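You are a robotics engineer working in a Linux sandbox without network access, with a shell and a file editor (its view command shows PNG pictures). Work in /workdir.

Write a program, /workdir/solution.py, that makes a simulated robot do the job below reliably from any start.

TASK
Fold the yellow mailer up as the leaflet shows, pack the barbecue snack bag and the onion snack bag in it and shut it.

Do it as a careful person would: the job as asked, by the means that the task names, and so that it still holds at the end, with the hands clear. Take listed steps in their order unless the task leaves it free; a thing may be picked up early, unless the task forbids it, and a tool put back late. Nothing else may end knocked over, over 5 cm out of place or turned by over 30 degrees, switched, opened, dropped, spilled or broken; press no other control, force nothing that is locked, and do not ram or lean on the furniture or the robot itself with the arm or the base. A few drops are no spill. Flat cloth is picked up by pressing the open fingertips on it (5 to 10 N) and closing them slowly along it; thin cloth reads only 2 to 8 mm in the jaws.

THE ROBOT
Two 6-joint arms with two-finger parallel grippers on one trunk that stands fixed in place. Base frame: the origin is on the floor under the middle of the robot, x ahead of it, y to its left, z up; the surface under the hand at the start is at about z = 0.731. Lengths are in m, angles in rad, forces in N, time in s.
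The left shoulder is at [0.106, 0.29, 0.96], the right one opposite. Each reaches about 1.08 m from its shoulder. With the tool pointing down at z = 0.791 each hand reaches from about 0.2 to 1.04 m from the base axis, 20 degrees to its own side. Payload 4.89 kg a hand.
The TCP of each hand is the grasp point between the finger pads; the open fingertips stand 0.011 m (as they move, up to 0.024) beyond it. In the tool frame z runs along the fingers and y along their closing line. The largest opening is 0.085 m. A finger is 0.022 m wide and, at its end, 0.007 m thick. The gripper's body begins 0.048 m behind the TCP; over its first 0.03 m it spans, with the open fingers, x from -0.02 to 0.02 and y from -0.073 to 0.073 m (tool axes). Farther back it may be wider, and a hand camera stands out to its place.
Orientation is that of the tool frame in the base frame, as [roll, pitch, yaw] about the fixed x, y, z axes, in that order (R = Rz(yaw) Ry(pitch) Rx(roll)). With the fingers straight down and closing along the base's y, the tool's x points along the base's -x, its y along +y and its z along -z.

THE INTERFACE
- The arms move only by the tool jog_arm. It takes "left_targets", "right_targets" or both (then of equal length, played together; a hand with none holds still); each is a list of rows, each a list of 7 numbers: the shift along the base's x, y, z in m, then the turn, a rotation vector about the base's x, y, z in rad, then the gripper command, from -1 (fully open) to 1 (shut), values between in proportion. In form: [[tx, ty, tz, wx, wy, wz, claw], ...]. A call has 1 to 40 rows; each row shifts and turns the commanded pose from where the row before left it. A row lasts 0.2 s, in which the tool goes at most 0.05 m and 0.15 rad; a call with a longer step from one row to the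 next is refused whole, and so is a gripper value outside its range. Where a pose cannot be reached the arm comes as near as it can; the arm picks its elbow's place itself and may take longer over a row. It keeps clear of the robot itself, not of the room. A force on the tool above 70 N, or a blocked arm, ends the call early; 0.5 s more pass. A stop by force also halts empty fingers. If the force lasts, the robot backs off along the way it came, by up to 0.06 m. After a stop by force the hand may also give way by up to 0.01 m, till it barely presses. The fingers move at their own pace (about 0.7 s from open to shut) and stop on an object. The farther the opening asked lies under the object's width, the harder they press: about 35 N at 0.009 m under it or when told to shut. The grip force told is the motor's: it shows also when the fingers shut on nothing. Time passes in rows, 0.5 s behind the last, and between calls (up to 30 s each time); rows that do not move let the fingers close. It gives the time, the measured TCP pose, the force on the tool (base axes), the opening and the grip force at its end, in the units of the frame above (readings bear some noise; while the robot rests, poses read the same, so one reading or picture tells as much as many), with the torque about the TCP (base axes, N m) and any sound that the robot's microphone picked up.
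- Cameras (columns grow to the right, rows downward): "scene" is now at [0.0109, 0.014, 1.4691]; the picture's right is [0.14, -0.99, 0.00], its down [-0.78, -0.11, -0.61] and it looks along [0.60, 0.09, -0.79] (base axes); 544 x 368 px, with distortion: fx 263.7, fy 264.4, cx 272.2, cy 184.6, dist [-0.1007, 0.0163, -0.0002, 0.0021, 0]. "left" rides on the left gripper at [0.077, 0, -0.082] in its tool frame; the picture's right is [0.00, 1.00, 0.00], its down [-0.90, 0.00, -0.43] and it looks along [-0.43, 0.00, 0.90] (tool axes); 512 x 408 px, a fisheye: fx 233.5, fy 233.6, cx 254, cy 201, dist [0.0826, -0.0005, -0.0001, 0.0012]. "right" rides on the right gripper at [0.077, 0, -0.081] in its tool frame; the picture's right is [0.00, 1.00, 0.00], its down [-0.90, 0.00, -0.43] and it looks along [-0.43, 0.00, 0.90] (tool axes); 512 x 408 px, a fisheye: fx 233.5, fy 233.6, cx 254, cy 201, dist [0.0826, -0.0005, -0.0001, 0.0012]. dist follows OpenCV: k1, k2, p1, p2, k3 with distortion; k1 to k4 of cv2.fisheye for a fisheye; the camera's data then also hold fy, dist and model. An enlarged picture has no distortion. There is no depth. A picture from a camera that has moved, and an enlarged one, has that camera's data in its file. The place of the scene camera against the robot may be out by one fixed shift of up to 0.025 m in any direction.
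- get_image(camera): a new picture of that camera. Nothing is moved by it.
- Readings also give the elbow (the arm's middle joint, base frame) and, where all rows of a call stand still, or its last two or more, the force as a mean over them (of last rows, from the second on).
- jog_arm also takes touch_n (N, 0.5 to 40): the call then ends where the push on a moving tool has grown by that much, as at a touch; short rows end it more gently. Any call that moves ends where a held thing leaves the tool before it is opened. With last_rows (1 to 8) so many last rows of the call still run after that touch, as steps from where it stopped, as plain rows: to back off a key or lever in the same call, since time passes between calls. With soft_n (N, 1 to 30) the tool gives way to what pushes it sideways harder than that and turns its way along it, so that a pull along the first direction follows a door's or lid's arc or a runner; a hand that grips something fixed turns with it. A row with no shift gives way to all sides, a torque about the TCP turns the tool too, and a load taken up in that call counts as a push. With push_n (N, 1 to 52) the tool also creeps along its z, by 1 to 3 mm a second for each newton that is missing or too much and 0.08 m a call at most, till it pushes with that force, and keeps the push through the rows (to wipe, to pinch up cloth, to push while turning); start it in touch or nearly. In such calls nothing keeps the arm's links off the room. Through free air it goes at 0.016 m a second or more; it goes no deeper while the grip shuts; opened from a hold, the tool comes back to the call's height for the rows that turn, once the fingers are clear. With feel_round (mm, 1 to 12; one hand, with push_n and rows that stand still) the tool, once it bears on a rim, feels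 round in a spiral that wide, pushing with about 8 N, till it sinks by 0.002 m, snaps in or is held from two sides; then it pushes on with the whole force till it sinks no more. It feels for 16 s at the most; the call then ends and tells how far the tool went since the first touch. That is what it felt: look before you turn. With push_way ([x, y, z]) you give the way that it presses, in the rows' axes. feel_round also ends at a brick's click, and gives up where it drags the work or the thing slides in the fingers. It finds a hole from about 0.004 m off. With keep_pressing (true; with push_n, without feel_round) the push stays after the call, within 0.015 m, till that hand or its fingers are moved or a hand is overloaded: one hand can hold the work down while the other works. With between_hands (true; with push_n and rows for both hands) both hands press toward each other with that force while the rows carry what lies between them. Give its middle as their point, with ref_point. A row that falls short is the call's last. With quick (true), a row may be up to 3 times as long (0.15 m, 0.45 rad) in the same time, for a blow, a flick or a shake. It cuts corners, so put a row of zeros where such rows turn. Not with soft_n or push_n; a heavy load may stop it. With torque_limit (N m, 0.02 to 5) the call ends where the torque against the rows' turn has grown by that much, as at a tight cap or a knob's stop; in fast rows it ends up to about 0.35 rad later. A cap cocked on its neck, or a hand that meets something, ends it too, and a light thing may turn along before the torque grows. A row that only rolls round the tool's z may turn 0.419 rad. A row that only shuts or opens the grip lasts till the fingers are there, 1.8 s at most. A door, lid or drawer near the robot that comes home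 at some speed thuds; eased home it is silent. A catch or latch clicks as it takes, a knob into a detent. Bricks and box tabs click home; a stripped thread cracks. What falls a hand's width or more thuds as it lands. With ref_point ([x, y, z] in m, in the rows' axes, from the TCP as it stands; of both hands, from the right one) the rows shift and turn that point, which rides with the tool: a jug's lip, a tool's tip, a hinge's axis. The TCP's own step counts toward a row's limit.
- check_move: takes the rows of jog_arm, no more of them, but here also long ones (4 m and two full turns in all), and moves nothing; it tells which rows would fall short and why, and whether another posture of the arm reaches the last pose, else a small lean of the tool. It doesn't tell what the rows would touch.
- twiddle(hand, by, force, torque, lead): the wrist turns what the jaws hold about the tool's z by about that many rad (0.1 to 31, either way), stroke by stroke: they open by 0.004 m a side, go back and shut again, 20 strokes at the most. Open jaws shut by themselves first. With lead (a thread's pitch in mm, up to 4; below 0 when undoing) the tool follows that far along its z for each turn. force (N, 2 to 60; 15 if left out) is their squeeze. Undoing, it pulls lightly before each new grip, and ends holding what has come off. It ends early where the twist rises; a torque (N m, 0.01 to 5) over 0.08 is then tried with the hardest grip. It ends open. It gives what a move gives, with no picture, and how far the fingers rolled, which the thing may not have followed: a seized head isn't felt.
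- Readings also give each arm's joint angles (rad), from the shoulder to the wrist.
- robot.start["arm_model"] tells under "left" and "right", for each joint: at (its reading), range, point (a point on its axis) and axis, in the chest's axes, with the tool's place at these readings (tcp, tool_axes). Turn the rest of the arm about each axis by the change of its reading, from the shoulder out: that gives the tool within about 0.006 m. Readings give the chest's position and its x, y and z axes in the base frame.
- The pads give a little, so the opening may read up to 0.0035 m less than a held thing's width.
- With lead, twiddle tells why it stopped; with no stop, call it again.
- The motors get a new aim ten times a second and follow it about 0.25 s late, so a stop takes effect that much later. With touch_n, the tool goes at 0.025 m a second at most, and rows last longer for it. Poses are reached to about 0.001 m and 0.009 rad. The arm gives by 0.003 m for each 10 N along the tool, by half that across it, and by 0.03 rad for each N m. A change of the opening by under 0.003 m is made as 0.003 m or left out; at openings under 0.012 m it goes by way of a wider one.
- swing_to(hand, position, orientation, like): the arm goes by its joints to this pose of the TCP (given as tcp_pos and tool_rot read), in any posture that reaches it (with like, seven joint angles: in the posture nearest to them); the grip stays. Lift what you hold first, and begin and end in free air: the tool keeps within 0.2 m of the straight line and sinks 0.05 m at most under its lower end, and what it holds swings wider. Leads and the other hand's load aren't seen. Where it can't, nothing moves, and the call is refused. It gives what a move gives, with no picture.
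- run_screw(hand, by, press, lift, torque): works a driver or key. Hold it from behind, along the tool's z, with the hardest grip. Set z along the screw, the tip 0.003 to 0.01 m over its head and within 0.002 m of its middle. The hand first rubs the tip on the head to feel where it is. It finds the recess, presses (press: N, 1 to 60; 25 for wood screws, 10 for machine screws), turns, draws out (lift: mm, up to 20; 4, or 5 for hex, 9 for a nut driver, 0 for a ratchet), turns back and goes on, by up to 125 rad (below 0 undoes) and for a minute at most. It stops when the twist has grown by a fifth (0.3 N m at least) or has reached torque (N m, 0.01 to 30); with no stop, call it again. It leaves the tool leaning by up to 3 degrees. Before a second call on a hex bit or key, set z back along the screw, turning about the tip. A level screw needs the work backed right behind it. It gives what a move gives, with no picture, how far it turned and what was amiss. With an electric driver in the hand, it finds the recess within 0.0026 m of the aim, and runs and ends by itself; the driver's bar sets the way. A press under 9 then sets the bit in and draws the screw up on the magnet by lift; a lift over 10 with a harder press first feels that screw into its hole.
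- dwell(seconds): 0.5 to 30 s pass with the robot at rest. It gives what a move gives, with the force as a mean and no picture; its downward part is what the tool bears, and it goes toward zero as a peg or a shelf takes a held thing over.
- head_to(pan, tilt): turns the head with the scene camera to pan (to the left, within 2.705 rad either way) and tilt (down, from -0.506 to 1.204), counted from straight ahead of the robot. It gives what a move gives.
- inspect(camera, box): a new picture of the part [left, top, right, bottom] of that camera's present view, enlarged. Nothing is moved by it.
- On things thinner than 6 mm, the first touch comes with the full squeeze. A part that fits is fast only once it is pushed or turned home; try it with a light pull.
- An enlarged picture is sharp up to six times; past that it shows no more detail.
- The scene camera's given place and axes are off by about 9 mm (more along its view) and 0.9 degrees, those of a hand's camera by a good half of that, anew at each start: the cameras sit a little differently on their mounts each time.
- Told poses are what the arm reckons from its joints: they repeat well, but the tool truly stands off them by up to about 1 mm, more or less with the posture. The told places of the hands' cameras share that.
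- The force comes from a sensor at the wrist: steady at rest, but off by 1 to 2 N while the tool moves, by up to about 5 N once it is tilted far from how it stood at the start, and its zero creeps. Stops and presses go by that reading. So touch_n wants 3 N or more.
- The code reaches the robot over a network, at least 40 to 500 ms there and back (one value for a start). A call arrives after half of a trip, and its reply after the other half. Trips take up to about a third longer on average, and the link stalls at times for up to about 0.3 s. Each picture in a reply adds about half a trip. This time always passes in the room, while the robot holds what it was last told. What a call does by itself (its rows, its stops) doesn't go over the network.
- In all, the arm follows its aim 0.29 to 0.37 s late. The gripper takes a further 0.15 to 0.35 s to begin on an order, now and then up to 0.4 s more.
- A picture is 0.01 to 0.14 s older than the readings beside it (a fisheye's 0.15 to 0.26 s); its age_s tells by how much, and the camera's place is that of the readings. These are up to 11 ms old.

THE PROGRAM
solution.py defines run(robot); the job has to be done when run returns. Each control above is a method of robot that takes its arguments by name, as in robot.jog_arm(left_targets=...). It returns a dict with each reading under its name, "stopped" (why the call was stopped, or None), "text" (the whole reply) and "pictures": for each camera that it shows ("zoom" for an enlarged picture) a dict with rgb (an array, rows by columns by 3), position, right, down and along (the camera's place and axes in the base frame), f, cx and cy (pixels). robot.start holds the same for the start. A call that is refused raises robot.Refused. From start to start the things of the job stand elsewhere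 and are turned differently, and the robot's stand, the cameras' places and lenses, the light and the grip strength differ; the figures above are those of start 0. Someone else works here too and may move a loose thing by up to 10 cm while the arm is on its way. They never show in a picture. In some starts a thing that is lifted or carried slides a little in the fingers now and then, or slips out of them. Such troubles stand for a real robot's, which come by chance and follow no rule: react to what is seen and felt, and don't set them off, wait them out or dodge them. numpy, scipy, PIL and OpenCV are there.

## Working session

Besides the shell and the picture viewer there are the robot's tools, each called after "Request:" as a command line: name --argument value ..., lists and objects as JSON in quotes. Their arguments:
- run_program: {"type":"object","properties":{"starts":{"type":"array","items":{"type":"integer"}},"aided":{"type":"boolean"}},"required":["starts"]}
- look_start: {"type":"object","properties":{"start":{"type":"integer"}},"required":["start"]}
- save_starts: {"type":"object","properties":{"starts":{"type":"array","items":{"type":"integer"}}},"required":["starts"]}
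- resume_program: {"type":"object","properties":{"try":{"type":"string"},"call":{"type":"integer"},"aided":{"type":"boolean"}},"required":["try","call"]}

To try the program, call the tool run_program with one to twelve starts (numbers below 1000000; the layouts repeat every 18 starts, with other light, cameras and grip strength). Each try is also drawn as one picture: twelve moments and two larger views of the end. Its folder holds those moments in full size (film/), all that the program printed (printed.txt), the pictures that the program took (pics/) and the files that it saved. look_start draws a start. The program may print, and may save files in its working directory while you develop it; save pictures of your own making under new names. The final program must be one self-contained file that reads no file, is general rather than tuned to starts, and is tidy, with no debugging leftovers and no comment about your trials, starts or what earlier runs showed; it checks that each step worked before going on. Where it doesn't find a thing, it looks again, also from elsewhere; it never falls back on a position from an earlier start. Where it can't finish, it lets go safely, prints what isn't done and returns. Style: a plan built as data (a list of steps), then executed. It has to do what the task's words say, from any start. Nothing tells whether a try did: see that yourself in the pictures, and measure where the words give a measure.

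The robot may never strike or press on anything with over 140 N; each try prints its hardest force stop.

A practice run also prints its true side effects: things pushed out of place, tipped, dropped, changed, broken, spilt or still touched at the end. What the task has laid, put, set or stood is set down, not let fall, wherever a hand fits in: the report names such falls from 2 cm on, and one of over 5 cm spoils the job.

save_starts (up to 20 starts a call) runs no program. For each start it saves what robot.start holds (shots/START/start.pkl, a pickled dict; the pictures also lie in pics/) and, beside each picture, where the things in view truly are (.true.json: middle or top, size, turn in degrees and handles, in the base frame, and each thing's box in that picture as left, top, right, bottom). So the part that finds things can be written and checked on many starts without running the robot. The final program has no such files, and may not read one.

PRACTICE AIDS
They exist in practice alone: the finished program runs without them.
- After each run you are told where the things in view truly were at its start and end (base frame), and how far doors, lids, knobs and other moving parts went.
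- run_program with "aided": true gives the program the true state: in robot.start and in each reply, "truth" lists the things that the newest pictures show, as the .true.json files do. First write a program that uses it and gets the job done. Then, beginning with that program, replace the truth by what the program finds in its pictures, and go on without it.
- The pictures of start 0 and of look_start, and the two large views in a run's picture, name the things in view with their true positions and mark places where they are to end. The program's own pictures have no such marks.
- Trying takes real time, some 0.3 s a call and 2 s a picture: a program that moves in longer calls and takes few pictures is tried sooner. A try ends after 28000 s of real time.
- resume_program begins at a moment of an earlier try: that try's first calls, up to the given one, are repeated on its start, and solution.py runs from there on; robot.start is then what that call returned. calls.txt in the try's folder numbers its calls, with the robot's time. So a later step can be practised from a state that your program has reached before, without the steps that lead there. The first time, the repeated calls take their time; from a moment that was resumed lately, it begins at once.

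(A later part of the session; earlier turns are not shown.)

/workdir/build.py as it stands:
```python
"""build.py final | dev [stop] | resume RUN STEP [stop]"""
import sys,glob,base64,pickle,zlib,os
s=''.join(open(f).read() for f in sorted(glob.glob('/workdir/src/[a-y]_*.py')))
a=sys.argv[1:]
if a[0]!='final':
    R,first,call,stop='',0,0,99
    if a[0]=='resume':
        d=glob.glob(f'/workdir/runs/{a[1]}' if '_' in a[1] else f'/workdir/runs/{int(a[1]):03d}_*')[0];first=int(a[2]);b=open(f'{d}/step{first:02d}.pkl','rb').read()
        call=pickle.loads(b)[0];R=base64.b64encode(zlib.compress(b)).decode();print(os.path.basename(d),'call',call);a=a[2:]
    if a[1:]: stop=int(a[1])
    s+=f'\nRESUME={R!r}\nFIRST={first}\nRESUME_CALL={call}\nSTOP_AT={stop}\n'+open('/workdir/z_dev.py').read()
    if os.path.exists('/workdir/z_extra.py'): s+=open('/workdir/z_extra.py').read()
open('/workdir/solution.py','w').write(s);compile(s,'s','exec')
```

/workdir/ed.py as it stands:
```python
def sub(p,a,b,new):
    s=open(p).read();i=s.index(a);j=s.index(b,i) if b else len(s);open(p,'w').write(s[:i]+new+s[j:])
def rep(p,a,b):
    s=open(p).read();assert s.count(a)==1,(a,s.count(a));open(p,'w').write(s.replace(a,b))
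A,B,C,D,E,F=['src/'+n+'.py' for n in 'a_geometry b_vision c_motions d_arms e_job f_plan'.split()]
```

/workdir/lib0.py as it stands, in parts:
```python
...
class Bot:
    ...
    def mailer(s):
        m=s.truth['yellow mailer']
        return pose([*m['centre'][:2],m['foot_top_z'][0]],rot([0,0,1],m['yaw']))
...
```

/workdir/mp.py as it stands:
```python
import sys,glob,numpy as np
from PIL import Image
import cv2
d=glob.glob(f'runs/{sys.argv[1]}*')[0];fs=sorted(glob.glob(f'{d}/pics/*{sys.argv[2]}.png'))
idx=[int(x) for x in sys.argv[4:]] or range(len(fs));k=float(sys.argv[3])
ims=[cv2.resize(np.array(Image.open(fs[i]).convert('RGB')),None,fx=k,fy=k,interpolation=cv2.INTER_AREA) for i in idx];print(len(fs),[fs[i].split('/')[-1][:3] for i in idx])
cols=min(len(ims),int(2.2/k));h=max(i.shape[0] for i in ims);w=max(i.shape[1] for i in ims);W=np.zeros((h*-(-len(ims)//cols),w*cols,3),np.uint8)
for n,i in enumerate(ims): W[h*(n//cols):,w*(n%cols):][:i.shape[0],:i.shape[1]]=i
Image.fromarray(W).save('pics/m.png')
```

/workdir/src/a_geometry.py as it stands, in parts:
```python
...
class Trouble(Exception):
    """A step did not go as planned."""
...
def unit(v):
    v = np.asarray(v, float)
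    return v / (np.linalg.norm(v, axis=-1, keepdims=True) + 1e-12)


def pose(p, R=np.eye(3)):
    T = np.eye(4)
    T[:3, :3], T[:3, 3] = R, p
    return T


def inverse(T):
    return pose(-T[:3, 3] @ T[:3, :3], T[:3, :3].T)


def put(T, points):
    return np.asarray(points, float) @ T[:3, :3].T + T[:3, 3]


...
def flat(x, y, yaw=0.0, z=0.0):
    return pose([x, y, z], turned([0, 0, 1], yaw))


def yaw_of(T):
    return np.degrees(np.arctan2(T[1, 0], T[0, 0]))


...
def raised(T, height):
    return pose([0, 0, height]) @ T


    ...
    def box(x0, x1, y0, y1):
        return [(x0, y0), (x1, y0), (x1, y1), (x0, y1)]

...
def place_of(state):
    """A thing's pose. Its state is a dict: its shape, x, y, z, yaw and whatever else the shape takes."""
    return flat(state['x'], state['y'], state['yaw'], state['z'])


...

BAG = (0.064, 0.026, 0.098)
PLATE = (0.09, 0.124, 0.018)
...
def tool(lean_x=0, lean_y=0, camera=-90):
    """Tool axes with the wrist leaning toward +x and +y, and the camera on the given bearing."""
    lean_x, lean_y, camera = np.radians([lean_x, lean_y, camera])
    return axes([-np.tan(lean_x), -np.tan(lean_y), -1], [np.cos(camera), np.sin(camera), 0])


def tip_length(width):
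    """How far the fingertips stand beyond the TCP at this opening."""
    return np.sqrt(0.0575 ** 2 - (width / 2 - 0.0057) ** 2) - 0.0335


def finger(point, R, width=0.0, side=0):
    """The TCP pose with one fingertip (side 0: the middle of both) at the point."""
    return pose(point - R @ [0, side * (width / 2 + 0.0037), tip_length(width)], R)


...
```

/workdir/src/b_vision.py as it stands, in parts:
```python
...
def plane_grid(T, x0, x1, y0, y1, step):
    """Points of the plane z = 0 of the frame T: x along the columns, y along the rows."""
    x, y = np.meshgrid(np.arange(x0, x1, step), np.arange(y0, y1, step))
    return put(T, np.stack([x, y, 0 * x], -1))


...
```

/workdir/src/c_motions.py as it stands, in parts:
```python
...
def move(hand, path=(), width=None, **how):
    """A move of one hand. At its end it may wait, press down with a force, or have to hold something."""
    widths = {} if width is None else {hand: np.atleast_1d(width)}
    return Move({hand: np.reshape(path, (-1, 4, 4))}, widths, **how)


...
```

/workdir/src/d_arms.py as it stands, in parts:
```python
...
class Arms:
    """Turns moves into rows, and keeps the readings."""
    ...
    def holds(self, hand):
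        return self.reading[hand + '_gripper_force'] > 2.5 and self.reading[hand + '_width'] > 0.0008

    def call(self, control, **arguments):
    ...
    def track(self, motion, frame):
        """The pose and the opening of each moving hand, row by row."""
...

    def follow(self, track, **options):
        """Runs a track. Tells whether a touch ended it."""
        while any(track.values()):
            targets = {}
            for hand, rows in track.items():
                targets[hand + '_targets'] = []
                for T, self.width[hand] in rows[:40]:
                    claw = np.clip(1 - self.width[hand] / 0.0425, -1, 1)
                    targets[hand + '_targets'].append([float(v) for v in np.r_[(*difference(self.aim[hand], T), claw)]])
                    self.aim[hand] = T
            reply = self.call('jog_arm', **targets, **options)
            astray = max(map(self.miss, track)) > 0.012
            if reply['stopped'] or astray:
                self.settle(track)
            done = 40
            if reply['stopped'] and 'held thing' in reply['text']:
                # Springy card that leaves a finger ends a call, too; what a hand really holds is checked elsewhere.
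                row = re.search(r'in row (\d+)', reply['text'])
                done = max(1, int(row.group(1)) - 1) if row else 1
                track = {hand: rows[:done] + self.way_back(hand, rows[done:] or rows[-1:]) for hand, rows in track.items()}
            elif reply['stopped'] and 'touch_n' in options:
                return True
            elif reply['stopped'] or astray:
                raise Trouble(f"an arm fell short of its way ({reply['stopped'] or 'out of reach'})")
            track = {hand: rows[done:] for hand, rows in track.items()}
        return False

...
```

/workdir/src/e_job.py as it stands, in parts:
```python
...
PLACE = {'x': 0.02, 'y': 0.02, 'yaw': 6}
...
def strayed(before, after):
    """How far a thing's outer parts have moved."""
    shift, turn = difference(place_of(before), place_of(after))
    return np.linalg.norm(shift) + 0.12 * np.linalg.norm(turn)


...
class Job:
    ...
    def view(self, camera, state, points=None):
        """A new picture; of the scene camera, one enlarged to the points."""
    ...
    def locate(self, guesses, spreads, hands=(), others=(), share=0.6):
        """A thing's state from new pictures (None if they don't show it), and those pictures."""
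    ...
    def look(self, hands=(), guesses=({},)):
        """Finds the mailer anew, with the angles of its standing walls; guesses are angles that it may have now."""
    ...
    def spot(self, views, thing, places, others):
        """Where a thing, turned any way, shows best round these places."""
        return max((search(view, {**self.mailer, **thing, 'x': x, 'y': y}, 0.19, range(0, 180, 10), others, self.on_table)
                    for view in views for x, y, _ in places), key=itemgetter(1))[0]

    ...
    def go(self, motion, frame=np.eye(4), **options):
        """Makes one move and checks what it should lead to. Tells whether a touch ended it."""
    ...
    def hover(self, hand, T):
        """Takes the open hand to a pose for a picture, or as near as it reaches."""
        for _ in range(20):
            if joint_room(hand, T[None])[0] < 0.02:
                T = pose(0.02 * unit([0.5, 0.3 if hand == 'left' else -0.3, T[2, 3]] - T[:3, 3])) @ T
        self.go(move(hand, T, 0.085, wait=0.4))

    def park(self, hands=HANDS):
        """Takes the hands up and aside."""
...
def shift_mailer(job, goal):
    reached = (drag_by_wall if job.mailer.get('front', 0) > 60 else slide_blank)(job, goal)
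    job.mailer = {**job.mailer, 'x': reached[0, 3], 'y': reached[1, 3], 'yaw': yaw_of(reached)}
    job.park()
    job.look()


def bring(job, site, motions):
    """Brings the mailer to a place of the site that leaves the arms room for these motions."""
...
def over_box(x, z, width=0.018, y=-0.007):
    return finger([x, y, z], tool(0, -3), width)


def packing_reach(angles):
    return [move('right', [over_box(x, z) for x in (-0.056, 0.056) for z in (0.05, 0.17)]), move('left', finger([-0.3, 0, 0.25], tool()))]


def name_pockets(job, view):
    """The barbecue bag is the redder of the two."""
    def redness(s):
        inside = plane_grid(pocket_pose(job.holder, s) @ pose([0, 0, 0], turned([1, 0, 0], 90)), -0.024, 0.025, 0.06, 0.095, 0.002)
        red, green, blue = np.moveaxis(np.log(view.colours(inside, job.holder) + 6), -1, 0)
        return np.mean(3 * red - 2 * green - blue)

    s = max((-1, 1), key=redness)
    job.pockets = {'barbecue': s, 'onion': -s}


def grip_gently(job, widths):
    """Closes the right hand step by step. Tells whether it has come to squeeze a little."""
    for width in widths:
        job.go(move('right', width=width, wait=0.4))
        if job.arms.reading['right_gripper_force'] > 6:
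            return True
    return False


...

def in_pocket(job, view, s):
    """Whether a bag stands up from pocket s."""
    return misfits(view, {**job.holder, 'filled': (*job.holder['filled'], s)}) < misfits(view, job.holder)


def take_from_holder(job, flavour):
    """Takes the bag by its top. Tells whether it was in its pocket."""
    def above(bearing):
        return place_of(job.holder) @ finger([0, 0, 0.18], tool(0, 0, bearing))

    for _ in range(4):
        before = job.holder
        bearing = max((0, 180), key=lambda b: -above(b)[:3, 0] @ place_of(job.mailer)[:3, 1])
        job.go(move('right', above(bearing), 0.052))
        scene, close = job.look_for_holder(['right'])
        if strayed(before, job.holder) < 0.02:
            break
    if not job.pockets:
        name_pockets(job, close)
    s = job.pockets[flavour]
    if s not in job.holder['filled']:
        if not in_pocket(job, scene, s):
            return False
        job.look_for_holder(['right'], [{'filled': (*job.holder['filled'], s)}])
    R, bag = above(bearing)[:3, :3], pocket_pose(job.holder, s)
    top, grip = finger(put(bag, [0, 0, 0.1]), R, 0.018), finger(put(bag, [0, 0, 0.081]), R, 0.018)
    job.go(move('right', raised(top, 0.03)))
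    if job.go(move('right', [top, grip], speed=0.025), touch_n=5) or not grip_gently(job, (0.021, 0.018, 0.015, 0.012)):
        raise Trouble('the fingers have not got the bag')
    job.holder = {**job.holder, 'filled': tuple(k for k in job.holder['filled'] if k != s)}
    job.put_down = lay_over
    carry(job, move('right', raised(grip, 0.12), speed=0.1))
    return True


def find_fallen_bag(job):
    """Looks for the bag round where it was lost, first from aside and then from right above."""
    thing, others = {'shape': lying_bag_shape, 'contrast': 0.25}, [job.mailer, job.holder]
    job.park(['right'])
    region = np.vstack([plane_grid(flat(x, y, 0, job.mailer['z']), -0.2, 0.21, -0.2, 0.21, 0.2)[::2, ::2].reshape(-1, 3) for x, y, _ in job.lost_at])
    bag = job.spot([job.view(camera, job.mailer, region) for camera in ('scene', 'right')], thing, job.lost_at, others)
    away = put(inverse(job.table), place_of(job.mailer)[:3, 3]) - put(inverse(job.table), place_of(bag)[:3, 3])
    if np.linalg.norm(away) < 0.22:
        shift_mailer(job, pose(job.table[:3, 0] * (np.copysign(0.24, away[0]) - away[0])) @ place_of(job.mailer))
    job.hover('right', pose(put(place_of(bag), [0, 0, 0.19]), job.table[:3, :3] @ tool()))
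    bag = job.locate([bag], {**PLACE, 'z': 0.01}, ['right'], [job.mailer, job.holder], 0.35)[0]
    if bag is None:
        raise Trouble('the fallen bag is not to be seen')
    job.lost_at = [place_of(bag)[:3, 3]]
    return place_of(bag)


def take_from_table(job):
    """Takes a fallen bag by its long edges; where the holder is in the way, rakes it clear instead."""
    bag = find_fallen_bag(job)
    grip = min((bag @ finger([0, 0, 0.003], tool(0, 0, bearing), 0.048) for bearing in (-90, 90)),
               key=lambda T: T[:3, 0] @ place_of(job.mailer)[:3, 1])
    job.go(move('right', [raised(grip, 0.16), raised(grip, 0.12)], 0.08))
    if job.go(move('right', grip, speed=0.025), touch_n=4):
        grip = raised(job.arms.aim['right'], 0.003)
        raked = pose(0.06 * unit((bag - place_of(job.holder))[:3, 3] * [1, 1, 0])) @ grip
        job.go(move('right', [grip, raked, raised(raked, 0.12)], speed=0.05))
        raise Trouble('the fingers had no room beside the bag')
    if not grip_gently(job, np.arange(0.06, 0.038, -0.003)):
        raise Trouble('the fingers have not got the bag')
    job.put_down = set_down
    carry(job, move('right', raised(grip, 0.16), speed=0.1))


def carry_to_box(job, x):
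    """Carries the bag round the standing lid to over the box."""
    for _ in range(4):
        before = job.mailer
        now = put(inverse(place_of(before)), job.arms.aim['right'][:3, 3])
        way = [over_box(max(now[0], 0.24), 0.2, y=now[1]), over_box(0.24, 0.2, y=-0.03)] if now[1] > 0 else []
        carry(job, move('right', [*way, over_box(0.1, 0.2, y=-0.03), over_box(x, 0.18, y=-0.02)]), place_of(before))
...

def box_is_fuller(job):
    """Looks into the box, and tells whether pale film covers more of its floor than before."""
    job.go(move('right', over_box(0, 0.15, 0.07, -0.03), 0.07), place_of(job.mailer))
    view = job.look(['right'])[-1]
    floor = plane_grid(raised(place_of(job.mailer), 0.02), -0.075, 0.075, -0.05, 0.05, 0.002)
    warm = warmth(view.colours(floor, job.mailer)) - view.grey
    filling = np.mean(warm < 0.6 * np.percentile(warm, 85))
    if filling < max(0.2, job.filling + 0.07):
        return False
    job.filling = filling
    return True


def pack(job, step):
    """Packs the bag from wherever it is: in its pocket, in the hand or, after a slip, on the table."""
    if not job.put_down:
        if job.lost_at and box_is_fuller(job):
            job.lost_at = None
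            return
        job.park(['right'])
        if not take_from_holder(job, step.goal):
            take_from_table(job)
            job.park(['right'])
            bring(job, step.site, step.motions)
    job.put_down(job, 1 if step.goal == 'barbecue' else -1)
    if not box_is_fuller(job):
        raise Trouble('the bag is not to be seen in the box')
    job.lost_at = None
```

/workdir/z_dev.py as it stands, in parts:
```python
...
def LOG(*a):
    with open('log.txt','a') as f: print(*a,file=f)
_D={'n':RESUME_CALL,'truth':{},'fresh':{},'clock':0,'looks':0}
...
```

```bash
cd /workdir && cp -r src old/src_053 && cat > /tmp/e.py <<'E'
exec(open('ed.py').read())
rep(D,'''    def follow(self, track, **options):
        """Runs a track. Tells whether a touch ended it."""''','''    def follow(self, track, laden=False, **options):
        """Runs a track. Tells whether a touch, or the loss of a load, ended it."""''')
rep(D,'''            done = 40
            if reply['stopped'] and 'held thing' in reply['text']:
''','''            done, parted = 40, reply['stopped'] and 'held thing' in reply['text']
            if parted and not laden:
''')
rep(D,"elif reply['stopped'] and 'touch_n' in options:","elif parted or reply['stopped'] and 'touch_n' in options:")
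sub(E,"def packing_reach","def name_pockets",'''def packing_reach(angles):
    return [move('right', [over_box(-0.03, 0.05), over_box(0.056, 0.05), over_box(0, 0.16), over_box(0.15, 0.185)]),
            move('left', finger([-0.3, 0, 0.25], tool()))]


''')
sub(E,"def grip_gently","def in_pocket",'''def grip_gently(job, width, steps):
    """Closes the right hand step by step from that width. Tells whether it has come to squeeze a little."""
    for step in range(steps):
        job.go(move('right', width=max(0.004, width - 0.003 * step), wait=0.4))
        if job.arms.reading['right_gripper_force'] > 6:
            return True
    return job.arms.holds('right')


def carry(job, motion, frame=np.eye(4), **options):
    """A move with a bag in the right hand, which takes up any slack afterward."""
    arms = job.arms
    job.go(motion, frame, laden=True, **options)
    if arms.reading['right_gripper_force'] < 4 and not grip_gently(job, arms.width['right'] - 0.003, 3):
        job.put_down, job.lost_at = None, arms.aim['right'][:3, 3]
        raise Trouble('the bag has slipped out')


''')
rep(E,"not grip_gently(job, (0.021, 0.018, 0.015, 0.012))","not grip_gently(job, 0.021, 4)")
rep(E,"raised(grip, 0.12), speed=0.1))\n    return True","raised(grip, 0.105), speed=0.1))\n    return True")
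sub(E,"def find_fallen_bag","def box_is_fuller",'''def find_fallen_bag(job):
    """Takes the box out of the way and looks for the bag round where it was lost, from aside and from right above."""
    thing, M = {'shape': lying_bag_shape, 'contrast': 0.25}, place_of(job.mailer)
    apart = (job.lost_at - M[:3, 3]) @ job.table[:3, 0]
    if abs(apart) < 0.22:
        shift_mailer(job, pose(job.table[:3, 0] * np.copysign(0.1, -apart)) @ M)
    below = flat(*job.lost_at[:2], yaw_of(job.table), job.mailer['z'])
    views = [job.view('scene', job.mailer, plane_grid(below, -0.2, 0.21, -0.2, 0.21, 0.2).reshape(-1, 3))]
    job.hover('right', below @ pose([0, 0, 0.26], tool()))
    bag = job.spot([*views, job.view('right', job.mailer)], thing, [job.lost_at], [job.mailer, job.holder])
    job.hover('right', pose(put(place_of(bag), [0, 0, 0.26]), below[:3, :3] @ tool()))
    return job.locate([bag], {**PLACE, 'z': 0.01}, ['right'], [job.mailer, job.holder], 0.35)[0]


def take_from_table(job):
    """Takes a fallen bag by its long edges; where the holder is in the way, rakes it clear instead."""
    found = find_fallen_bag(job)
    if found is None:
        tip_inward(job)
        raise Trouble('the fallen bag is not to be seen')
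    bag = place_of(found)
    job.lost_at = bag[:3, 3]
    grip = min((bag @ finger([0, 0, 0.003], tool(0, 0, bearing), 0.048) for bearing in (-90, 90)),
               key=lambda T: T[:3, 0] @ place_of(job.mailer)[:3, 1])
    job.go(move('right', [raised(grip, 0.24), raised(grip, 0.12)], 0.08))
    if job.go(move('right', grip, speed=0.025), touch_n=4):
        grip = raised(job.arms.aim['right'], 0.003)
        raked = pose(0.06 * unit((bag - place_of(job.holder))[:3, 3] * [1, 1, 0])) @ grip
        job.go(move('right', [grip, raked, raised(raked, 0.12)], speed=0.05))
        raise Trouble('the fingers had no room beside the bag')
    if not grip_gently(job, 0.057, 6):
        raise Trouble('the fingers have not got the bag')
    job.put_down = set_down
    carry(job, move('right', raised(grip, 0.16), speed=0.1))


def carry_to_box(job):
    """Carries the bag round the standing lid to beside the box, and gives the box's pose."""
    for _ in range(4):
        before = job.mailer
        x, y, _ = put(inverse(place_of(before)), job.arms.aim['right'][:3, 3])
        way = [(max(x, 0.24), y), (0.24, -0.03)] * int(y > 0) + [(0.15, -0.025)]
        carry(job, move('right', [over_box(x, 0.185, y=y) for x, y in way]), place_of(before))
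        job.look(['right'])
        if strayed(before, job.mailer) < 0.012:
            return place_of(job.mailer)
    raise Trouble('the mailer does not stay put')


def lean_over(job, x, z, width, low):
    """Lays a bag that stands at x over to the left, between the opening fingers."""
    M, rows = place_of(job.mailer), np.linspace((x, z, width), (x - 0.036, 0.052, 0.07), 12)
    job.go(move('right', [over_box(*row) for row in rows], rows[:, 2]), M)
    job.go(move('right', [over_box(x - 0.044, low, 0.07), over_box(x - 0.064, low, 0.07)], speed=0.03), M)
    job.go(move('right', over_box(x - 0.06, 0.12, 0.07, -0.015), speed=0.1), M)


def tip_inward(job):
    """Lays a bag flat that may have come to stand at the right end of the box."""
    way = [over_box(0.15, 0.25, 0.07, -0.03), over_box(0.062, 0.15, 0.07), over_box(0.062, 0.079, 0.07), over_box(0.03, 0.079, 0.07)]
    job.go(move('right', way, 0.07, speed=0.08), place_of(job.mailer))
    lean_over(job, 0.034, 0.075, 0.07, 0.046)


def lay_over(job, packed):
    """Stands a bag that is held by its top in the box, and lays it over."""
    M, x = carry_to_box(job), 0.034 + 0.022 * packed
    carry(job, move('right', [over_box(0.11, 0.16), over_box(x, 0.155)], speed=0.1), M)
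    carry(job, move('right', over_box(x, 0.055), speed=0.025), M, touch_n=3)
    height = put(inverse(M) @ job.arms.aim['right'], [0, 0, tip_length(0.018)])[2]
    if height > 0.115:
        raise Trouble('the bag has met the rim')
    job.put_down, job.lost_at = None, job.arms.aim['right'][:3, 3]
    lean_over(job, x, height, 0.024, 0.036 + 0.008 * packed)


def set_down(job, packed):
    """Lowers a bag that is held by its edges into the box, crosswise."""
    M, x = carry_to_box(job), 0.016 * packed - 0.008
    carry(job, move('right', [over_box(0.11, 0.115, 0.048), over_box(x, 0.105, 0.048, 0)], speed=0.1), M)
    carry(job, move('right', over_box(x, 0.005, 0.048, 0.001), speed=0.025), M, touch_n=3)
    if put(inverse(M) @ job.arms.aim['right'], [0, 0, tip_length(0.048)])[2] > 0.045:
        raise Trouble('the bag has met the rim')
    job.put_down, job.lost_at = None, job.arms.aim['right'][:3, 3]
    job.go(move('right', width=0.07, wait=0.4))
    job.go(move('right', over_box(0, 0.12, 0.07, -0.01), speed=0.06), M)


''')
sub(E,"def pack(job",None,'''def pack(job, step):
    """Packs the bag from wherever it is: in its pocket, in the hand or, after a slip, on the table."""
    if not job.put_down:
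        if job.lost_at is not None and box_is_fuller(job):
            job.lost_at = None
            return tip_inward(job)
        job.park(['right'])
        if not take_from_holder(job, step.goal):
            take_from_table(job)
            job.park(['right'])
            bring(job, step.site, step.motions)
    job.put_down(job, FLAVOURS.index(step.goal))
    if not box_is_fuller(job):
        raise Trouble('the bag is not to be seen in the box')
    job.lost_at = None


''')
rep(A,"BAG = (0.064","FLAVOURS = ('barbecue', 'onion')\nBAG = (0.064")
rep(E,"{'barbecue': s, 'onion': -s}","dict(zip(FLAVOURS, (s, -s)))")
E
python3 /tmp/e.py; mv z_extra.py old/x_regrip.py; python3 build.py resume 053_start39 9 11
```

```text
053_start39 call 246
```

Request:
resume_program --try "053_start39" --call 246 --aided true

```text
start 39: the program ran to its end; ended at 606 s after 62 calls; force stops 0; side effects: none; picture: runs/061_start39/film.png
truly, at the start (base frame, m): yellow mailer middle [0.744, -0.02, 0.723], turned -153.0 degrees; barbecue snack bag middle [0.598, -0.313, 0.789], turned -88.0 degrees; yellow mailer inside top [0.746, -0.024, 0.724], turned -153.0 degrees; onion snack bag middle [0.664, -0.31, 0.789], turned -88.0 degrees; wooden bag holder middle [0.631, -0.312, 0.746], turned -88.0 degrees; bag spout middle [0.777, -0.511, 0.755], turned -103.0 degrees; yellow mailer right front ear middle [0.607, 0.011, 0.723], turned to -0.0 degrees (shut 90.0, open 0.0); yellow mailer front wall middle [0.702, 0.061, 0.723], turned to 0.0 degrees (shut 90.0, open 0.0); yellow mailer right lid wing middle [0.734, -0.231, 0.723], turned to 0.0 degrees (shut 90.0, open 0.0); spacer sleeve middle [0.816, -0.592, 0.79], turned -103.0 degrees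; yellow mailer right inner wall middle [0.568, -0.11, 0.723], turned to 0.0 degrees (shut 90.0, open 0.0); yellow mailer right back ear middle [0.689, -0.15, 0.723], turned to 0.0 degrees (shut 90.0, open 0.0); ring arm middle [0.709, -0.698, 0.73], turned -13.0 degrees; yellow mailer right outer wall middle [0.636, -0.076, 0.723], turned to -0.0 degrees (shut 90.0, open 0.0); yellow mailer right wall top middle [0.601, -0.093, 0.723], turned to 0.0 degrees (shut 90.0, open 0.0); yellow mailer left front ear middle [0.8, 0.11, 0.723], turned to -0.0 degrees (shut 90.0, open 0.0)
truly, at the end (base frame, m): yellow mailer middle [0.678, 0.144, 0.723], turned -87.0 degrees; barbecue snack bag middle [0.672, 0.173, 0.737], turned -179.0 degrees; yellow mailer inside top [0.682, 0.144, 0.724], turned -87.0 degrees; onion snack bag middle [0.675, 0.115, 0.755], turned -179.0 degrees; yellow mailer left lid wing middle [0.73, 0.251, 0.85], turned to -0.2 degrees (shut 90.0, open 0.0); wooden bag holder middle [0.631, -0.312, 0.746], turned -88.0 degrees; yellow mailer left wall top middle [0.674, 0.228, 0.795], turned to 88.8 degrees (shut 90.0, open 0.0); yellow mailer tuck flap middle [0.735, 0.147, 0.938], turned to 0.9 degrees (shut 90.0, open 0.0); yellow mailer left back ear middle [0.706, 0.229, 0.758], turned to 89.5 degrees (shut 90.0, open 0.0); yellow mailer left outer wall middle [0.674, 0.23, 0.759], turned to 89.6 degrees (shut 90.0, open 0.0); yellow mailer left inner wall middle [0.674, 0.225, 0.76], turned to 90.6 degrees (shut 90.0, open 0.0); yellow mailer lid middle [0.735, 0.147, 0.85], turned to 0.7 degrees (shut 90.0, open 0.0); yellow mailer back wall middle [0.735, 0.147, 0.759], turned to 89.3 degrees (shut 90.0, open 0.0); bag spout middle [0.777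, -0.511, 0.755], turned -103.0 degrees; yellow mailer right lid wing middle [0.74, 0.042, 0.85], turned to -0.1 degrees (shut 90.0, open 0.0); yellow mailer front wall middle [0.622, 0.141, 0.759], turned to 89.3 degrees (shut 90.0, open 0.0)
truly, parts that move: yellow mailer right front ear turns from 90 (shut) to 0 (open) degrees: -0 at the start, -27.7 to 143 on the way, 89.5 at the end; yellow mailer front wall turns from 90 (shut) to 0 (open) degrees: 0 at the start, 0 to 150.2 on the way, 89.3 at the end; yellow mailer right lid wing turns from 90 (shut) to 0 (open) degrees: 0 at the start, -0.1 to 0.2 on the way, -0.1 at the end; yellow mailer right inner wall turns from 90 (shut) to 0 (open) degrees: 0 at the start, 0 to 103 on the way, 90.4 at the end; yellow mailer right back ear turns from 90 (shut) to 0 (open) degrees: 0 at the start, -14 to 155.5 on the way, 89.5 at the end; yellow mailer right outer wall turns from 90 (shut) to 0 (open) degrees: -0 at the start, -0 to 90.3 on the way, 89.6 at the end; yellow mailer right wall top turns from 90 (shut) to 0 (open) degrees: 0 at the start, -0.1 to 100.4 on the way, 89 at the end; yellow mailer left front ear turns from 90 (shut) to 0 (open) degrees: -0 at the start, -27.7 to 149.3 on the way, 89.5 at the end
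```

```bash
cd /workdir && cat > last.sh <<'E'
cat $(ls -d runs/* | tail -1)/log.txt | sed "s/ | back=.*//; s/'//g" | cut -c1-${1:-170}
E
chmod +x last.sh; ./last.sh
```

```text
## step 9 pack the barbecue snack bag call 246 t=0
  look 248 t=506 mailer  217/218 moved 1.3 err 0.7 -0.3 0.9 yaw 0.5 back=90
     jump 251 yellow [-0.019 -0.087  0.   ] to [0.679, 0.142, 0.723] -87.0 0 [perform, bring, shift_mailer, drag_by_wall]
  look 255 t=519 mailer  309/315 moved 2.4 err 1.6 0.1 0.9 yaw 0.2 back=90
  look 260 t=525 holder  163/197 172/181 moved 3.1 err -0.1 1.5 0.9 yaw -0.0 (lean, -1)=-2 (lean, 1)=4
     jump 266 barbec [-0.001  0.     0.105] to [0.6, -0.313, 0.894] -88.0 2 [perform, pack, take_from_holder, carry]
     jump 267 barbec [ 0.062  0.303 -0.002] to [0.662, -0.01, 0.892] -177.0 4 [pack, lay_over, carry_to_box, carry]
  look 270 t=542 mailer  283/295 236/254 moved 1.0 err 0.8 0.2 0.9 yaw 0.1 back=90
     jump 271 barbec [ 0.011  0.118 -0.03 ] to [0.673, 0.108, 0.862] -177.0 4 [perform, pack, lay_over, carry]
     jump 272 barbec [ 0.    -0.001 -0.088] to [0.673, 0.107, 0.774] -177.0 3 [perform, pack, lay_over, carry]
     jump 273 barbec [-0.002  0.034 -0.013] to [0.671, 0.141, 0.761] -175.0 48 [perform, pack, lay_over, lean_over]
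     jump 274 barbec [ 0.     0.01  -0.024] to [0.671, 0.151, 0.737] -177.0 90 [perform, pack, lay_over, lean_over]
  look 279 t=559 mailer  252/259 176/176 moved 0.6 err 0.6 -0.2 0.9 yaw 0.2 back=89
## step 10 pack the onion snack bag call 280 t=563
  look 285 t=569 holder  175/197 174/186 moved 0.3 err -0.0 1.6 0.9 yaw 0.1 (lean, -1)=-2 (lean, 1)=4
     jump 291 onion  [-0.001  0.     0.106] to [0.661, -0.31, 0.895] -88.0 2 [perform, pack, take_from_holder, carry]
     jump 292 onion  [ 0.001  0.299 -0.002] to [0.662, -0.011, 0.893] -177.0 4 [pack, lay_over, carry_to_box, carry]
  look 295 t=585 mailer  281/296 234/252 moved 0.5 err 0.8 -0.1 0.9 yaw 0.1 back=90
     jump 296 onion  [ 0.013  0.095 -0.03 ] to [0.675, 0.084, 0.863] -177.0 6 [perform, pack, lay_over, carry]
     jump 297 onion  [ 0.     0.    -0.089] to [0.675, 0.084, 0.774] -177.0 6 [perform, pack, lay_over, carry]
     jump 298 onion  [ 0.     0.018 -0.014] to [0.675, 0.102, 0.76] -177.0 51 [perform, pack, lay_over, lean_over]
     jump 299 barbec [0.002 0.022 0.   ] to [0.672, 0.173, 0.737] -179.0 90 [perform, pack, lay_over, lean_over]
     jump 299 onion  [ 0.     0.013 -0.006] to [0.675, 0.115, 0.754] -179.0 62 [perform, pack, lay_over, lean_over]
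  look 304 t=601 mailer  250/258 173/173 moved 3.8 err 0.3 -0.2 0.9 yaw -0.2 back=89
## step 11 fold the right wing in call 305 t=605
END t=605 back=89 front=89 LbackE=90 LfrontE=90 Linner=91 Louter=90 Ltop=89 RbackE=90 RfrontE=90 Rinner=90 Router=90 Rtop=89
BAGS (bar, array([-29.,  -5.,  14.]), 88, 90) (oni, array([29., -4., 32.]), 88, 62)
```

```bash
cd /workdir && cat > z_extra.py <<'E'
DROPS=[0.06,0.135]      # way carried before a drop, for each take from the holder
REDROPS=[0.25,0.45,0.6,0.7,0.18]
_S={'way':0}
def bagpos(job,tag):
    job.arms.call('get_image',camera='scene');job.arms.call('get_image',camera='right')
    for n in('barbecue snack bag','onion snack bag'):
        t=_D['truth'][n]
        LOG('   *',tag,n[:3],'box',(1000*put(inverse(place_of(job.mailer)),t['centre'])).round(),'holder',(1000*put(inverse(place_of(job.holder)),t['centre'])).round()[:2],round((t['yaw']-job.mailer['yaw']+90)%180-90),t.get('tilt'))
_follow0=Arms.follow
def dropat(self,rows,i):
    w=rows[i][1];rows=(rows+rows[-1:]*3)[:i+2]
    _follow0(self,{'right':[(T,w if k<i-1 else min(0.085,w+0.035)) for k,(T,_) in enumerate(rows+rows[-1:]*3)]})
    _follow0(self,{'right':rows[-1:]*2});bagpos(_D['job'],'dropped')
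def _follow(self,track,laden=False,**o):
    job=_D['job']
    if not job.put_down: _S['way']=0
    if laden and DROPS and job.put_down is lay_over:
        P=np.array([self.aim['right'][:3,3]]+[T[:3,3] for T,_ in track['right']]);way=_S['way']+np.cumsum(np.linalg.norm(np.diff(P,axis=0),axis=1));_S['way']=way[-1]
        if way[-1]>DROPS[0]:
            dropat(self,track['right'],int(np.argmax(way>DROPS.pop(0))));return True
    return _follow0(self,track,laden,**o)
Arms.follow=_follow
_set0=set_down
def set_down(job,packed):
    if not REDROPS or REDROPS[0] is None:
        REDROPS[:1]=[];return _set0(job,packed)
    f=REDROPS.pop(0);M=place_of(job.mailer);h=put(inverse(M),place_of(job.holder)[:3,3])
    A,B=(finger([x,y,0.175],tool(55,0,180),0.048) for x,y in(h[:2],(0.05,-0.03)))
    job.go(move('right',[raised(A,0.08),A]),M);tr=job.arms.track(move('right',B,speed=0.15),M)['right']
    dropat(job.arms,tr,int(f*len(tr)));job.put_down,job.lost_at=None,job.arms.aim['right'][:3,3];raise Trouble('redropped')
_ffb0=find_fallen_bag
def find_fallen_bag(job):
    b=_ffb0(job)
    if b:
        t=min((_D['truth'][n] for n in('barbecue snack bag','onion snack bag')),key=lambda t:np.hypot(t['centre'][0]-b['x'],t['centre'][1]-b['y']))
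        LOG('   * found err',(1000*(np.array([b['x'],b['y'],b['z']+0.013])-t['centre'])).round(),round((b['yaw']-t['yaw']+90)%180-90),t.get('tilt'))
    return b
_att0=attempt
def attempt(job,step): return _att0(job,step,4+len(DROPS)+len(REDROPS))
E
python3 build.py resume 061_start39 9 10
```

```text
061_start39 call 246
```

Request:
resume_program --try "053_start39" --call 246 --aided true

```text
start 39: the program ran to its end; ended at 646 s after 89 calls; force stops 0; side effects: none; picture: runs/062_start39/film.png
truly, at the start (base frame, m): yellow mailer middle [0.744, -0.02, 0.723], turned -153.0 degrees; barbecue snack bag middle [0.598, -0.313, 0.789], turned -88.0 degrees; yellow mailer inside top [0.746, -0.024, 0.724], turned -153.0 degrees; onion snack bag middle [0.664, -0.31, 0.789], turned -88.0 degrees; wooden bag holder middle [0.631, -0.312, 0.746], turned -88.0 degrees; bag spout middle [0.777, -0.511, 0.755], turned -103.0 degrees; yellow mailer right front ear middle [0.607, 0.011, 0.723], turned to -0.0 degrees (shut 90.0, open 0.0); yellow mailer front wall middle [0.702, 0.061, 0.723], turned to 0.0 degrees (shut 90.0, open 0.0); yellow mailer right lid wing middle [0.734, -0.231, 0.723], turned to 0.0 degrees (shut 90.0, open 0.0); spacer sleeve middle [0.816, -0.592, 0.79], turned -103.0 degrees; yellow mailer right inner wall middle [0.568, -0.11, 0.723], turned to 0.0 degrees (shut 90.0, open 0.0); yellow mailer right back ear middle [0.689, -0.15, 0.723], turned to 0.0 degrees (shut 90.0, open 0.0); ring arm middle [0.709, -0.698, 0.73], turned -13.0 degrees; yellow mailer right outer wall middle [0.636, -0.076, 0.723], turned to -0.0 degrees (shut 90.0, open 0.0); yellow mailer right wall top middle [0.601, -0.093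, 0.723], turned to 0.0 degrees (shut 90.0, open 0.0); yellow mailer left front ear middle [0.8, 0.11, 0.723], turned to -0.0 degrees (shut 90.0, open 0.0)
truly, at the end (base frame, m): yellow mailer middle [0.662, 0.152, 0.723], turned -89.0 degrees; barbecue snack bag middle [0.657, 0.162, 0.758], turned -122.0 degrees; yellow mailer inside top [0.666, 0.152, 0.724], turned -89.0 degrees; onion snack bag middle [0.664, -0.31, 0.789], turned -88.0 degrees; yellow mailer left lid wing middle [0.719, 0.258, 0.85], turned to -0.2 degrees (shut 90.0, open 0.0); wooden bag holder middle [0.631, -0.311, 0.746], turned -88.0 degrees; yellow mailer tuck flap middle [0.724, 0.153, 0.938], turned to 0.8 degrees (shut 90.0, open 0.0); yellow mailer left wall top middle [0.66, 0.236, 0.795], turned to 88.8 degrees (shut 90.0, open 0.0); yellow mailer left back ear middle [0.692, 0.236, 0.758], turned to 89.5 degrees (shut 90.0, open 0.0); yellow mailer left outer wall middle [0.66, 0.238, 0.759], turned to 89.6 degrees (shut 90.0, open 0.0); yellow mailer left inner wall middle [0.66, 0.233, 0.76], turned to 90.6 degrees (shut 90.0, open 0.0); yellow mailer lid middle [0.721, 0.153, 0.85], turned to -1.5 degrees (shut 90.0, open 0.0); yellow mailer back wall middle [0.719, 0.153, 0.759], turned to 89.2 degrees (shut 90.0, open 0.0); bag spout middle [0.777, -0.511, 0.755], turned -103.0 degrees; yellow mailer right lid wing middle [0.723, 0.048, 0.85], turned to -0.1 degrees (shut 90.0, open 0.0); yellow mailer front wall middle [0.606, 0.151, 0.759], turned to 89.3 degrees (shut 90.0, open 0.0)
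truly, parts that move: yellow mailer right front ear turns from 90 (shut) to 0 (open) degrees: -0 at the start, -0 to 89.5 on the way, 89.5 at the end; yellow mailer front wall turns from 90 (shut) to 0 (open) degrees: 0 at the start, 0 to 89.3 on the way, 89.3 at the end; yellow mailer right lid wing turns from 90 (shut) to 0 (open) degrees: 0 at the start, -0.1 to 0 on the way, -0.1 at the end; yellow mailer right inner wall turns from 90 (shut) to 0 (open) degrees: 0 at the start, 0 to 90.4 on the way, 90.4 at the end; yellow mailer right back ear turns from 90 (shut) to 0 (open) degrees: 0 at the start, 0 to 89.5 on the way, 89.5 at the end; yellow mailer right outer wall turns from 90 (shut) to 0 (open) degrees: -0 at the start, -0 to 89.6 on the way, 89.6 at the end; yellow mailer right wall top turns from 90 (shut) to 0 (open) degrees: 0 at the start, 0 to 89 on the way, 89 at the end; yellow mailer left front ear turns from 90 (shut) to 0 (open) degrees: -0 at the start, -0 to 89.5 on the way, 89.5 at the end
pack the barbecue snack bag: the bag has slipped out
pack the barbecue snack bag: the bag has slipped out
```

```bash
cd /workdir && ./last.sh | grep -v -e 'jump.*\(barbec\|drag_by\)' -e '^## ' -e 'look.* mailer  '
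```

```text
  look 260 t=525 holder  157/195 159/181 moved 3.2 err -0.3 1.5 0.9 yaw -0.0 (lean, -1)=-3 (lean, 1)=4
   * dropped bar box [ 450. -105.   66.] holder [-2. 31.] -1 0
   * dropped oni box [450. -41.  66.] holder [ -1. -33.] -1 0
TROUBLE 272 the bag has slipped out [pack, take_from_holder, carry]
  look 283 t=566 holder  121/193 170/191 moved 0.7 err -0.5 1.3 0.9 yaw 0.2 (lean, -1)=-3 (lean, 1)=4
  look 286 t=568 holder  147/197 170/189 moved 1.1 err -0.5 1.6 0.9 yaw -0.2 (lean, -1)=-3 (lean, 1)=2
   * dropped bar box [458. -98.  69.] holder [-10.  25.] -27 64
   * dropped oni box [450. -40.  66.] holder [ -1. -33.] -1 0
TROUBLE 299 the bag has slipped out [pack, lay_over, carry_to_box, carry]
  look 310 t=608 holder  130/198 154/191 moved 0.4 err -0.2 1.7 0.9 yaw -0.2 (lean, -1)=-3 (lean, 1)=2
  look 313 t=609 holder  140/196 141/178 moved 0.1 err -0.2 1.8 0.9 yaw -0.2 (lean, -1)=-3 (lean, 1)=7
     jump 324 yellow [-0.018 -0.002  0.   ] to [0.661, 0.139, 0.723] -89.0 0 [pack, lay_over, carry, go]
     jump 326 yellow [0.    0.014 0.   ] to [0.662, 0.152, 0.723] -89.0 0 [pack, lay_over, lean_over, go]
END t=646 back=89 front=89 LbackE=90 LfrontE=90 Linner=91 Louter=90 Ltop=89 RbackE=90 RfrontE=90 Rinner=90 Router=90 Rtop=89
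BAGS (bar, array([-10.,  -5.,  35.]), -33, 54) (oni, array([462.,  -7.,  66.]), 1, 0)
```

```bash
cd /workdir && ./last.sh | grep 'jump.*barbec' | tail -8; python3 mp.py 062 right 0.7 5 6 7
```

```text
     jump 292 barbec [-0.001  0.     0.105] to [0.598, -0.314, 0.894] -88.0 1 [pack, take_from_holder, carry, go]
     jump 293 barbec [ 0.009 -0.007 -0.102] to [0.607, -0.321, 0.792] -114.0 64 [carry_to_box, carry, go, _follow]
     jump 318 barbec [0.    0.    0.104] to [0.602, -0.321, 0.896] -97.0 62 [pack, take_from_holder, carry, go]
     jump 319 barbec [ 0.049  0.314 -0.002] to [0.651, -0.007, 0.894] 174.0 65 [lay_over, carry_to_box, carry, go]
     jump 323 barbec [ 0.012  0.117 -0.03 ] to [0.663, 0.11, 0.864] 174.0 65 [pack, lay_over, carry, go]
     jump 324 barbec [-0.006 -0.002 -0.082] to [0.657, 0.108, 0.782] -177.0 39 [pack, lay_over, carry, go]
     jump 325 barbec [-0.002  0.036 -0.02 ] to [0.655, 0.144, 0.762] -125.0 51 [pack, lay_over, lean_over, go]
     jump 326 barbec [ 0.002  0.018 -0.004] to [0.657, 0.162, 0.758] -123.0 54 [pack, lay_over, lean_over, go]
12 ['340', '349', '354']
```

View /workdir/pics/m.png

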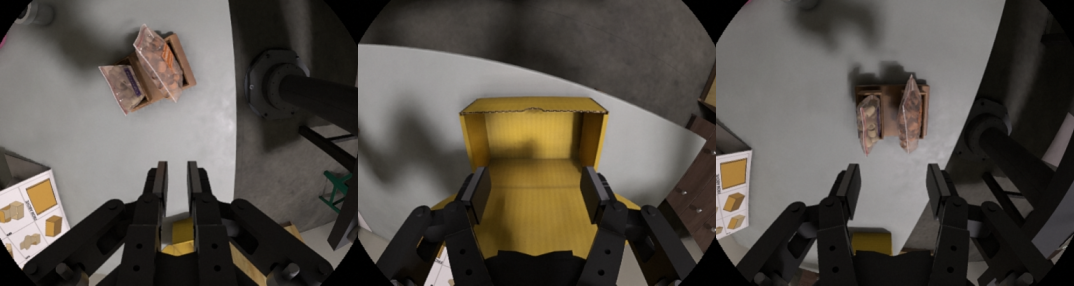

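```bash
cd /workdir && sed -i 's/^DROPS=\[0.06,0.135\]/DROPS=[0.18]/' z_extra.py && python3 build.py resume 061_start39 9 10
```

```text
061_start39 call 246
```

Request:
resume_program --try "053_start39" --call 246 --aided true

```text
start 39: the program ran to its end; ended at 1099 s after 324 calls; force stops 0; side effects: none; picture: runs/063_start39/film.png
truly, at the start (base frame, m): yellow mailer middle [0.744, -0.02, 0.723], turned -153.0 degrees; barbecue snack bag middle [0.598, -0.313, 0.789], turned -88.0 degrees; yellow mailer inside top [0.746, -0.024, 0.724], turned -153.0 degrees; onion snack bag middle [0.664, -0.31, 0.789], turned -88.0 degrees; wooden bag holder middle [0.631, -0.312, 0.746], turned -88.0 degrees; bag spout middle [0.777, -0.511, 0.755], turned -103.0 degrees; yellow mailer right front ear middle [0.607, 0.011, 0.723], turned to -0.0 degrees (shut 90.0, open 0.0); yellow mailer front wall middle [0.702, 0.061, 0.723], turned to 0.0 degrees (shut 90.0, open 0.0); yellow mailer right lid wing middle [0.734, -0.231, 0.723], turned to 0.0 degrees (shut 90.0, open 0.0); spacer sleeve middle [0.816, -0.592, 0.79], turned -103.0 degrees; yellow mailer right inner wall middle [0.568, -0.11, 0.723], turned to 0.0 degrees (shut 90.0, open 0.0); yellow mailer right back ear middle [0.689, -0.15, 0.723], turned to 0.0 degrees (shut 90.0, open 0.0); ring arm middle [0.709, -0.698, 0.73], turned -13.0 degrees; yellow mailer right outer wall middle [0.636, -0.076, 0.723], turned to -0.0 degrees (shut 90.0, open 0.0); yellow mailer right wall top middle [0.601, -0.093, 0.723], turned to 0.0 degrees (shut 90.0, open 0.0); yellow mailer left front ear middle [0.8, 0.11, 0.723], turned to -0.0 degrees (shut 90.0, open 0.0)
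truly, at the end (base frame, m): yellow mailer middle [0.685, 0.172, 0.723], turned -79.0 degrees; barbecue snack bag middle [0.682, 0.179, 0.737], turned -79.0 degrees; yellow mailer inside top [0.689, 0.172, 0.724], turned -79.0 degrees; onion snack bag middle [0.671, -0.312, 0.789], turned -88.0 degrees; yellow mailer left lid wing middle [0.72, 0.285, 0.85], turned to -0.2 degrees (shut 90.0, open 0.0); wooden bag holder middle [0.631, -0.312, 0.746], turned -88.0 degrees; yellow mailer tuck flap middle [0.741, 0.183, 0.938], turned to 0.9 degrees (shut 90.0, open 0.0); yellow mailer left wall top middle [0.669, 0.254, 0.795], turned to 88.8 degrees (shut 90.0, open 0.0); yellow mailer lid middle [0.741, 0.183, 0.85], turned to 0.2 degrees (shut 90.0, open 0.0); yellow mailer left outer wall middle [0.668, 0.256, 0.759], turned to 89.6 degrees (shut 90.0, open 0.0); yellow mailer left inner wall middle [0.669, 0.251, 0.76], turned to 90.6 degrees (shut 90.0, open 0.0); yellow mailer left front ear middle [0.638, 0.247, 0.758], turned to 89.5 degrees (shut 90.0, open 0.0); yellow mailer back wall middle [0.74, 0.183, 0.759], turned to 89.5 degrees (shut 90.0, open 0.0); bag spout middle [0.777, -0.511, 0.755], turned -103.0 degrees; yellow mailer front wall middle [0.63, 0.161, 0.759], turned to 89.5 degrees (shut 90.0, open 0.0); yellow mailer right lid wing middle [0.761, 0.08, 0.85], turned to -0.1 degrees (shut 90.0, open 0.0)
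truly, parts that move: yellow mailer right front ear turns from 90 (shut) to 0 (open) degrees: -0 at the start, -0 to 89.5 on the way, 89.5 at the end; yellow mailer front wall turns from 90 (shut) to 0 (open) degrees: 0 at the start, 0 to 89.5 on the way, 89.5 at the end; yellow mailer right lid wing turns from 90 (shut) to 0 (open) degrees: 0 at the start, -0.1 to 0 on the way, -0.1 at the end; yellow mailer right inner wall turns from 90 (shut) to 0 (open) degrees: 0 at the start, 0 to 90.4 on the way, 90.4 at the end; yellow mailer right back ear turns from 90 (shut) to 0 (open) degrees: 0 at the start, 0 to 89.5 on the way, 89.5 at the end; yellow mailer right outer wall turns from 90 (shut) to 0 (open) degrees: -0 at the start, -0 to 89.6 on the way, 89.6 at the end; yellow mailer right wall top turns from 90 (shut) to 0 (open) degrees: 0 at the start, 0 to 89 on the way, 89 at the end; yellow mailer left front ear turns from 90 (shut) to 0 (open) degrees: -0 at the start, -0 to 89.5 on the way, 89.5 at the end
pack the barbecue snack bag: the bag has slipped out
pack the barbecue snack bag: the fingers have not got the bag
pack the barbecue snack bag: redropped
pack the barbecue snack bag: redropped
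pack the barbecue snack bag: redropped
pack the barbecue snack bag: redropped
pack the barbecue snack bag: redropped
pack the barbecue snack bag: the fingers had no room beside the bag
```

```bash
cd /workdir && ./last.sh | grep -v -e 'jump.*\(barbec\|drag_by\)' -e '^## ' -e 'look.* mailer  ' -e 'dropped oni'
```

```text
  look 260 t=526 holder  161/196 159/177 moved 2.9 err -0.1 1.5 0.9 yaw -0.1 (lean, -1)=-3 (lean, 1)=4
   * dropped bar box [219. -68.  31.] holder [230.   0.] -7 90
TROUBLE 272 the bag has slipped out [pack, lay_over, carry_to_box, carry]
  look 283 t=564 holder  176/197 171/195 moved 0.4 err -0.1 1.8 0.9 yaw -0.0 (lean, -1)=-3 (lean, 1)=4
  look 290 t=572 lying_  45/65 34/122 moved 23.6 z=1
   * found err [ 20.  -1. -23.] -88 90
TROUBLE 298 the fingers have not got the bag [pack, take_from_table]
  look 309 t=614 holder  176/202 160/184 moved 0.3 err -0.1 1.8 0.9 yaw 0.1 (lean, -1)=-3 (lean, 1)=4
  look 316 t=621 lying_  47/65 103/128 moved 6.3 z=1
   * found err [ 1.  0. -1.] 0 90
     > 326 F [1.0, 1.4] w 0.036 0.0832 heard: thud
   * dropped bar box [321. -56.  12.] holder [128. -13.] -76 90
TROUBLE 329 redropped [pack, set_down]
  look 340 t=672 holder  195/207 186/210 moved 1.3 err 0.2 1.1 0.9 yaw 0.3 (lean, -1)=8 (lean, 1)=4
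  look 347 t=679 lying_  73/83 81/119 moved 4.4 z=1
   * found err [-0.  2.  1.] 1 90
     > 357 F [0.7, 1.3] w 0.036 0.0832 heard: thud
   * dropped bar box [140. -60.  12.] holder [310.  -7.] -82 90
TROUBLE 360 redropped [pack, set_down]
  look 371 t=730 holder  186/205 193/226 moved 0.4 err -0.1 1.3 0.9 yaw 0.3 (lean, -1)=8 (lean, 1)=4
  look 378 t=737 lying_  50/65 88/127 moved 6.5 z=1
   * found err [0. 1. 1.] 1 90
     > 388 F [0.8, 1.5] w 0.036 0.0832 heard: thud
   * dropped bar box [181.  -5.  12.] holder [270. -62.] -75 90
TROUBLE 391 redropped [pack, set_down]
  look 402 t=789 holder  200/208 188/222 moved 0.5 err 0.1 1.2 0.9 yaw 0.2 (lean, -1)=8 (lean, 1)=4
  look 418 t=812 lying_  53/66 91/124 moved 4.7 z=1
   * found err [-0.  1.  1.] 1 90
     > 437 F [0.5, 1.6] w 0.036 0.0832 heard: thud
   * dropped bar box [153. -93.  12.] holder [324.  17.] 31 90
TROUBLE 440 redropped [pack, set_down]
  look 451 t=880 holder  195/208 190/211 moved 0.6 err 0.4 1.3 0.9 yaw 0.3 (lean, -1)=8 (lean, 1)=4
  look 467 t=903 lying_  115/126 100/124 moved 15.4 z=1
   * found err [ 1. -1. -2.] 0 90
     > 486 F [0.4, 1.3] w 0.036 0.0832 heard: thud
   * dropped bar box [165.  50.  12.] holder [ 314. -126.] 72 90
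TROUBLE 489 redropped [pack, set_down]
  look 500 t=969 holder  207/215 184/215 moved 0.2 err 0.3 1.3 0.9 yaw 0.3 (lean, -1)=8 (lean, 1)=4
  look 507 t=978 lying_  38/65 106/122 moved 49.0 z=1
   * found err [ 2. -0. -4.] 2 90
     jump 510 yellow [0.003 0.035 0.   ] to [0.688, 0.206, 0.723] -79.0 0 [perform, pack, take_from_table, go]
TROUBLE 510 the fingers had no room beside the bag [pack, take_from_table]
  look 521 t=1011 holder  207/215 182/210 moved 0.5 err 0.2 1.4 0.9 yaw 0.2 (lean, -1)=8 (lean, 1)=4
  look 537 t=1035 lying_  51/66 109/129 moved 14.3 z=1
   * found err [ 1. -1. -1.] 1 90
END t=1099 back=90 front=90 LbackE=90 LfrontE=90 Linner=91 Louter=90 Ltop=89 RbackE=90 RfrontE=90 Rinner=90 Router=90 Rtop=89
BAGS (bar, array([-7., -2., 14.]), 0, 90) (oni, array([ 472., -108.,   66.]), -9, 13)
```

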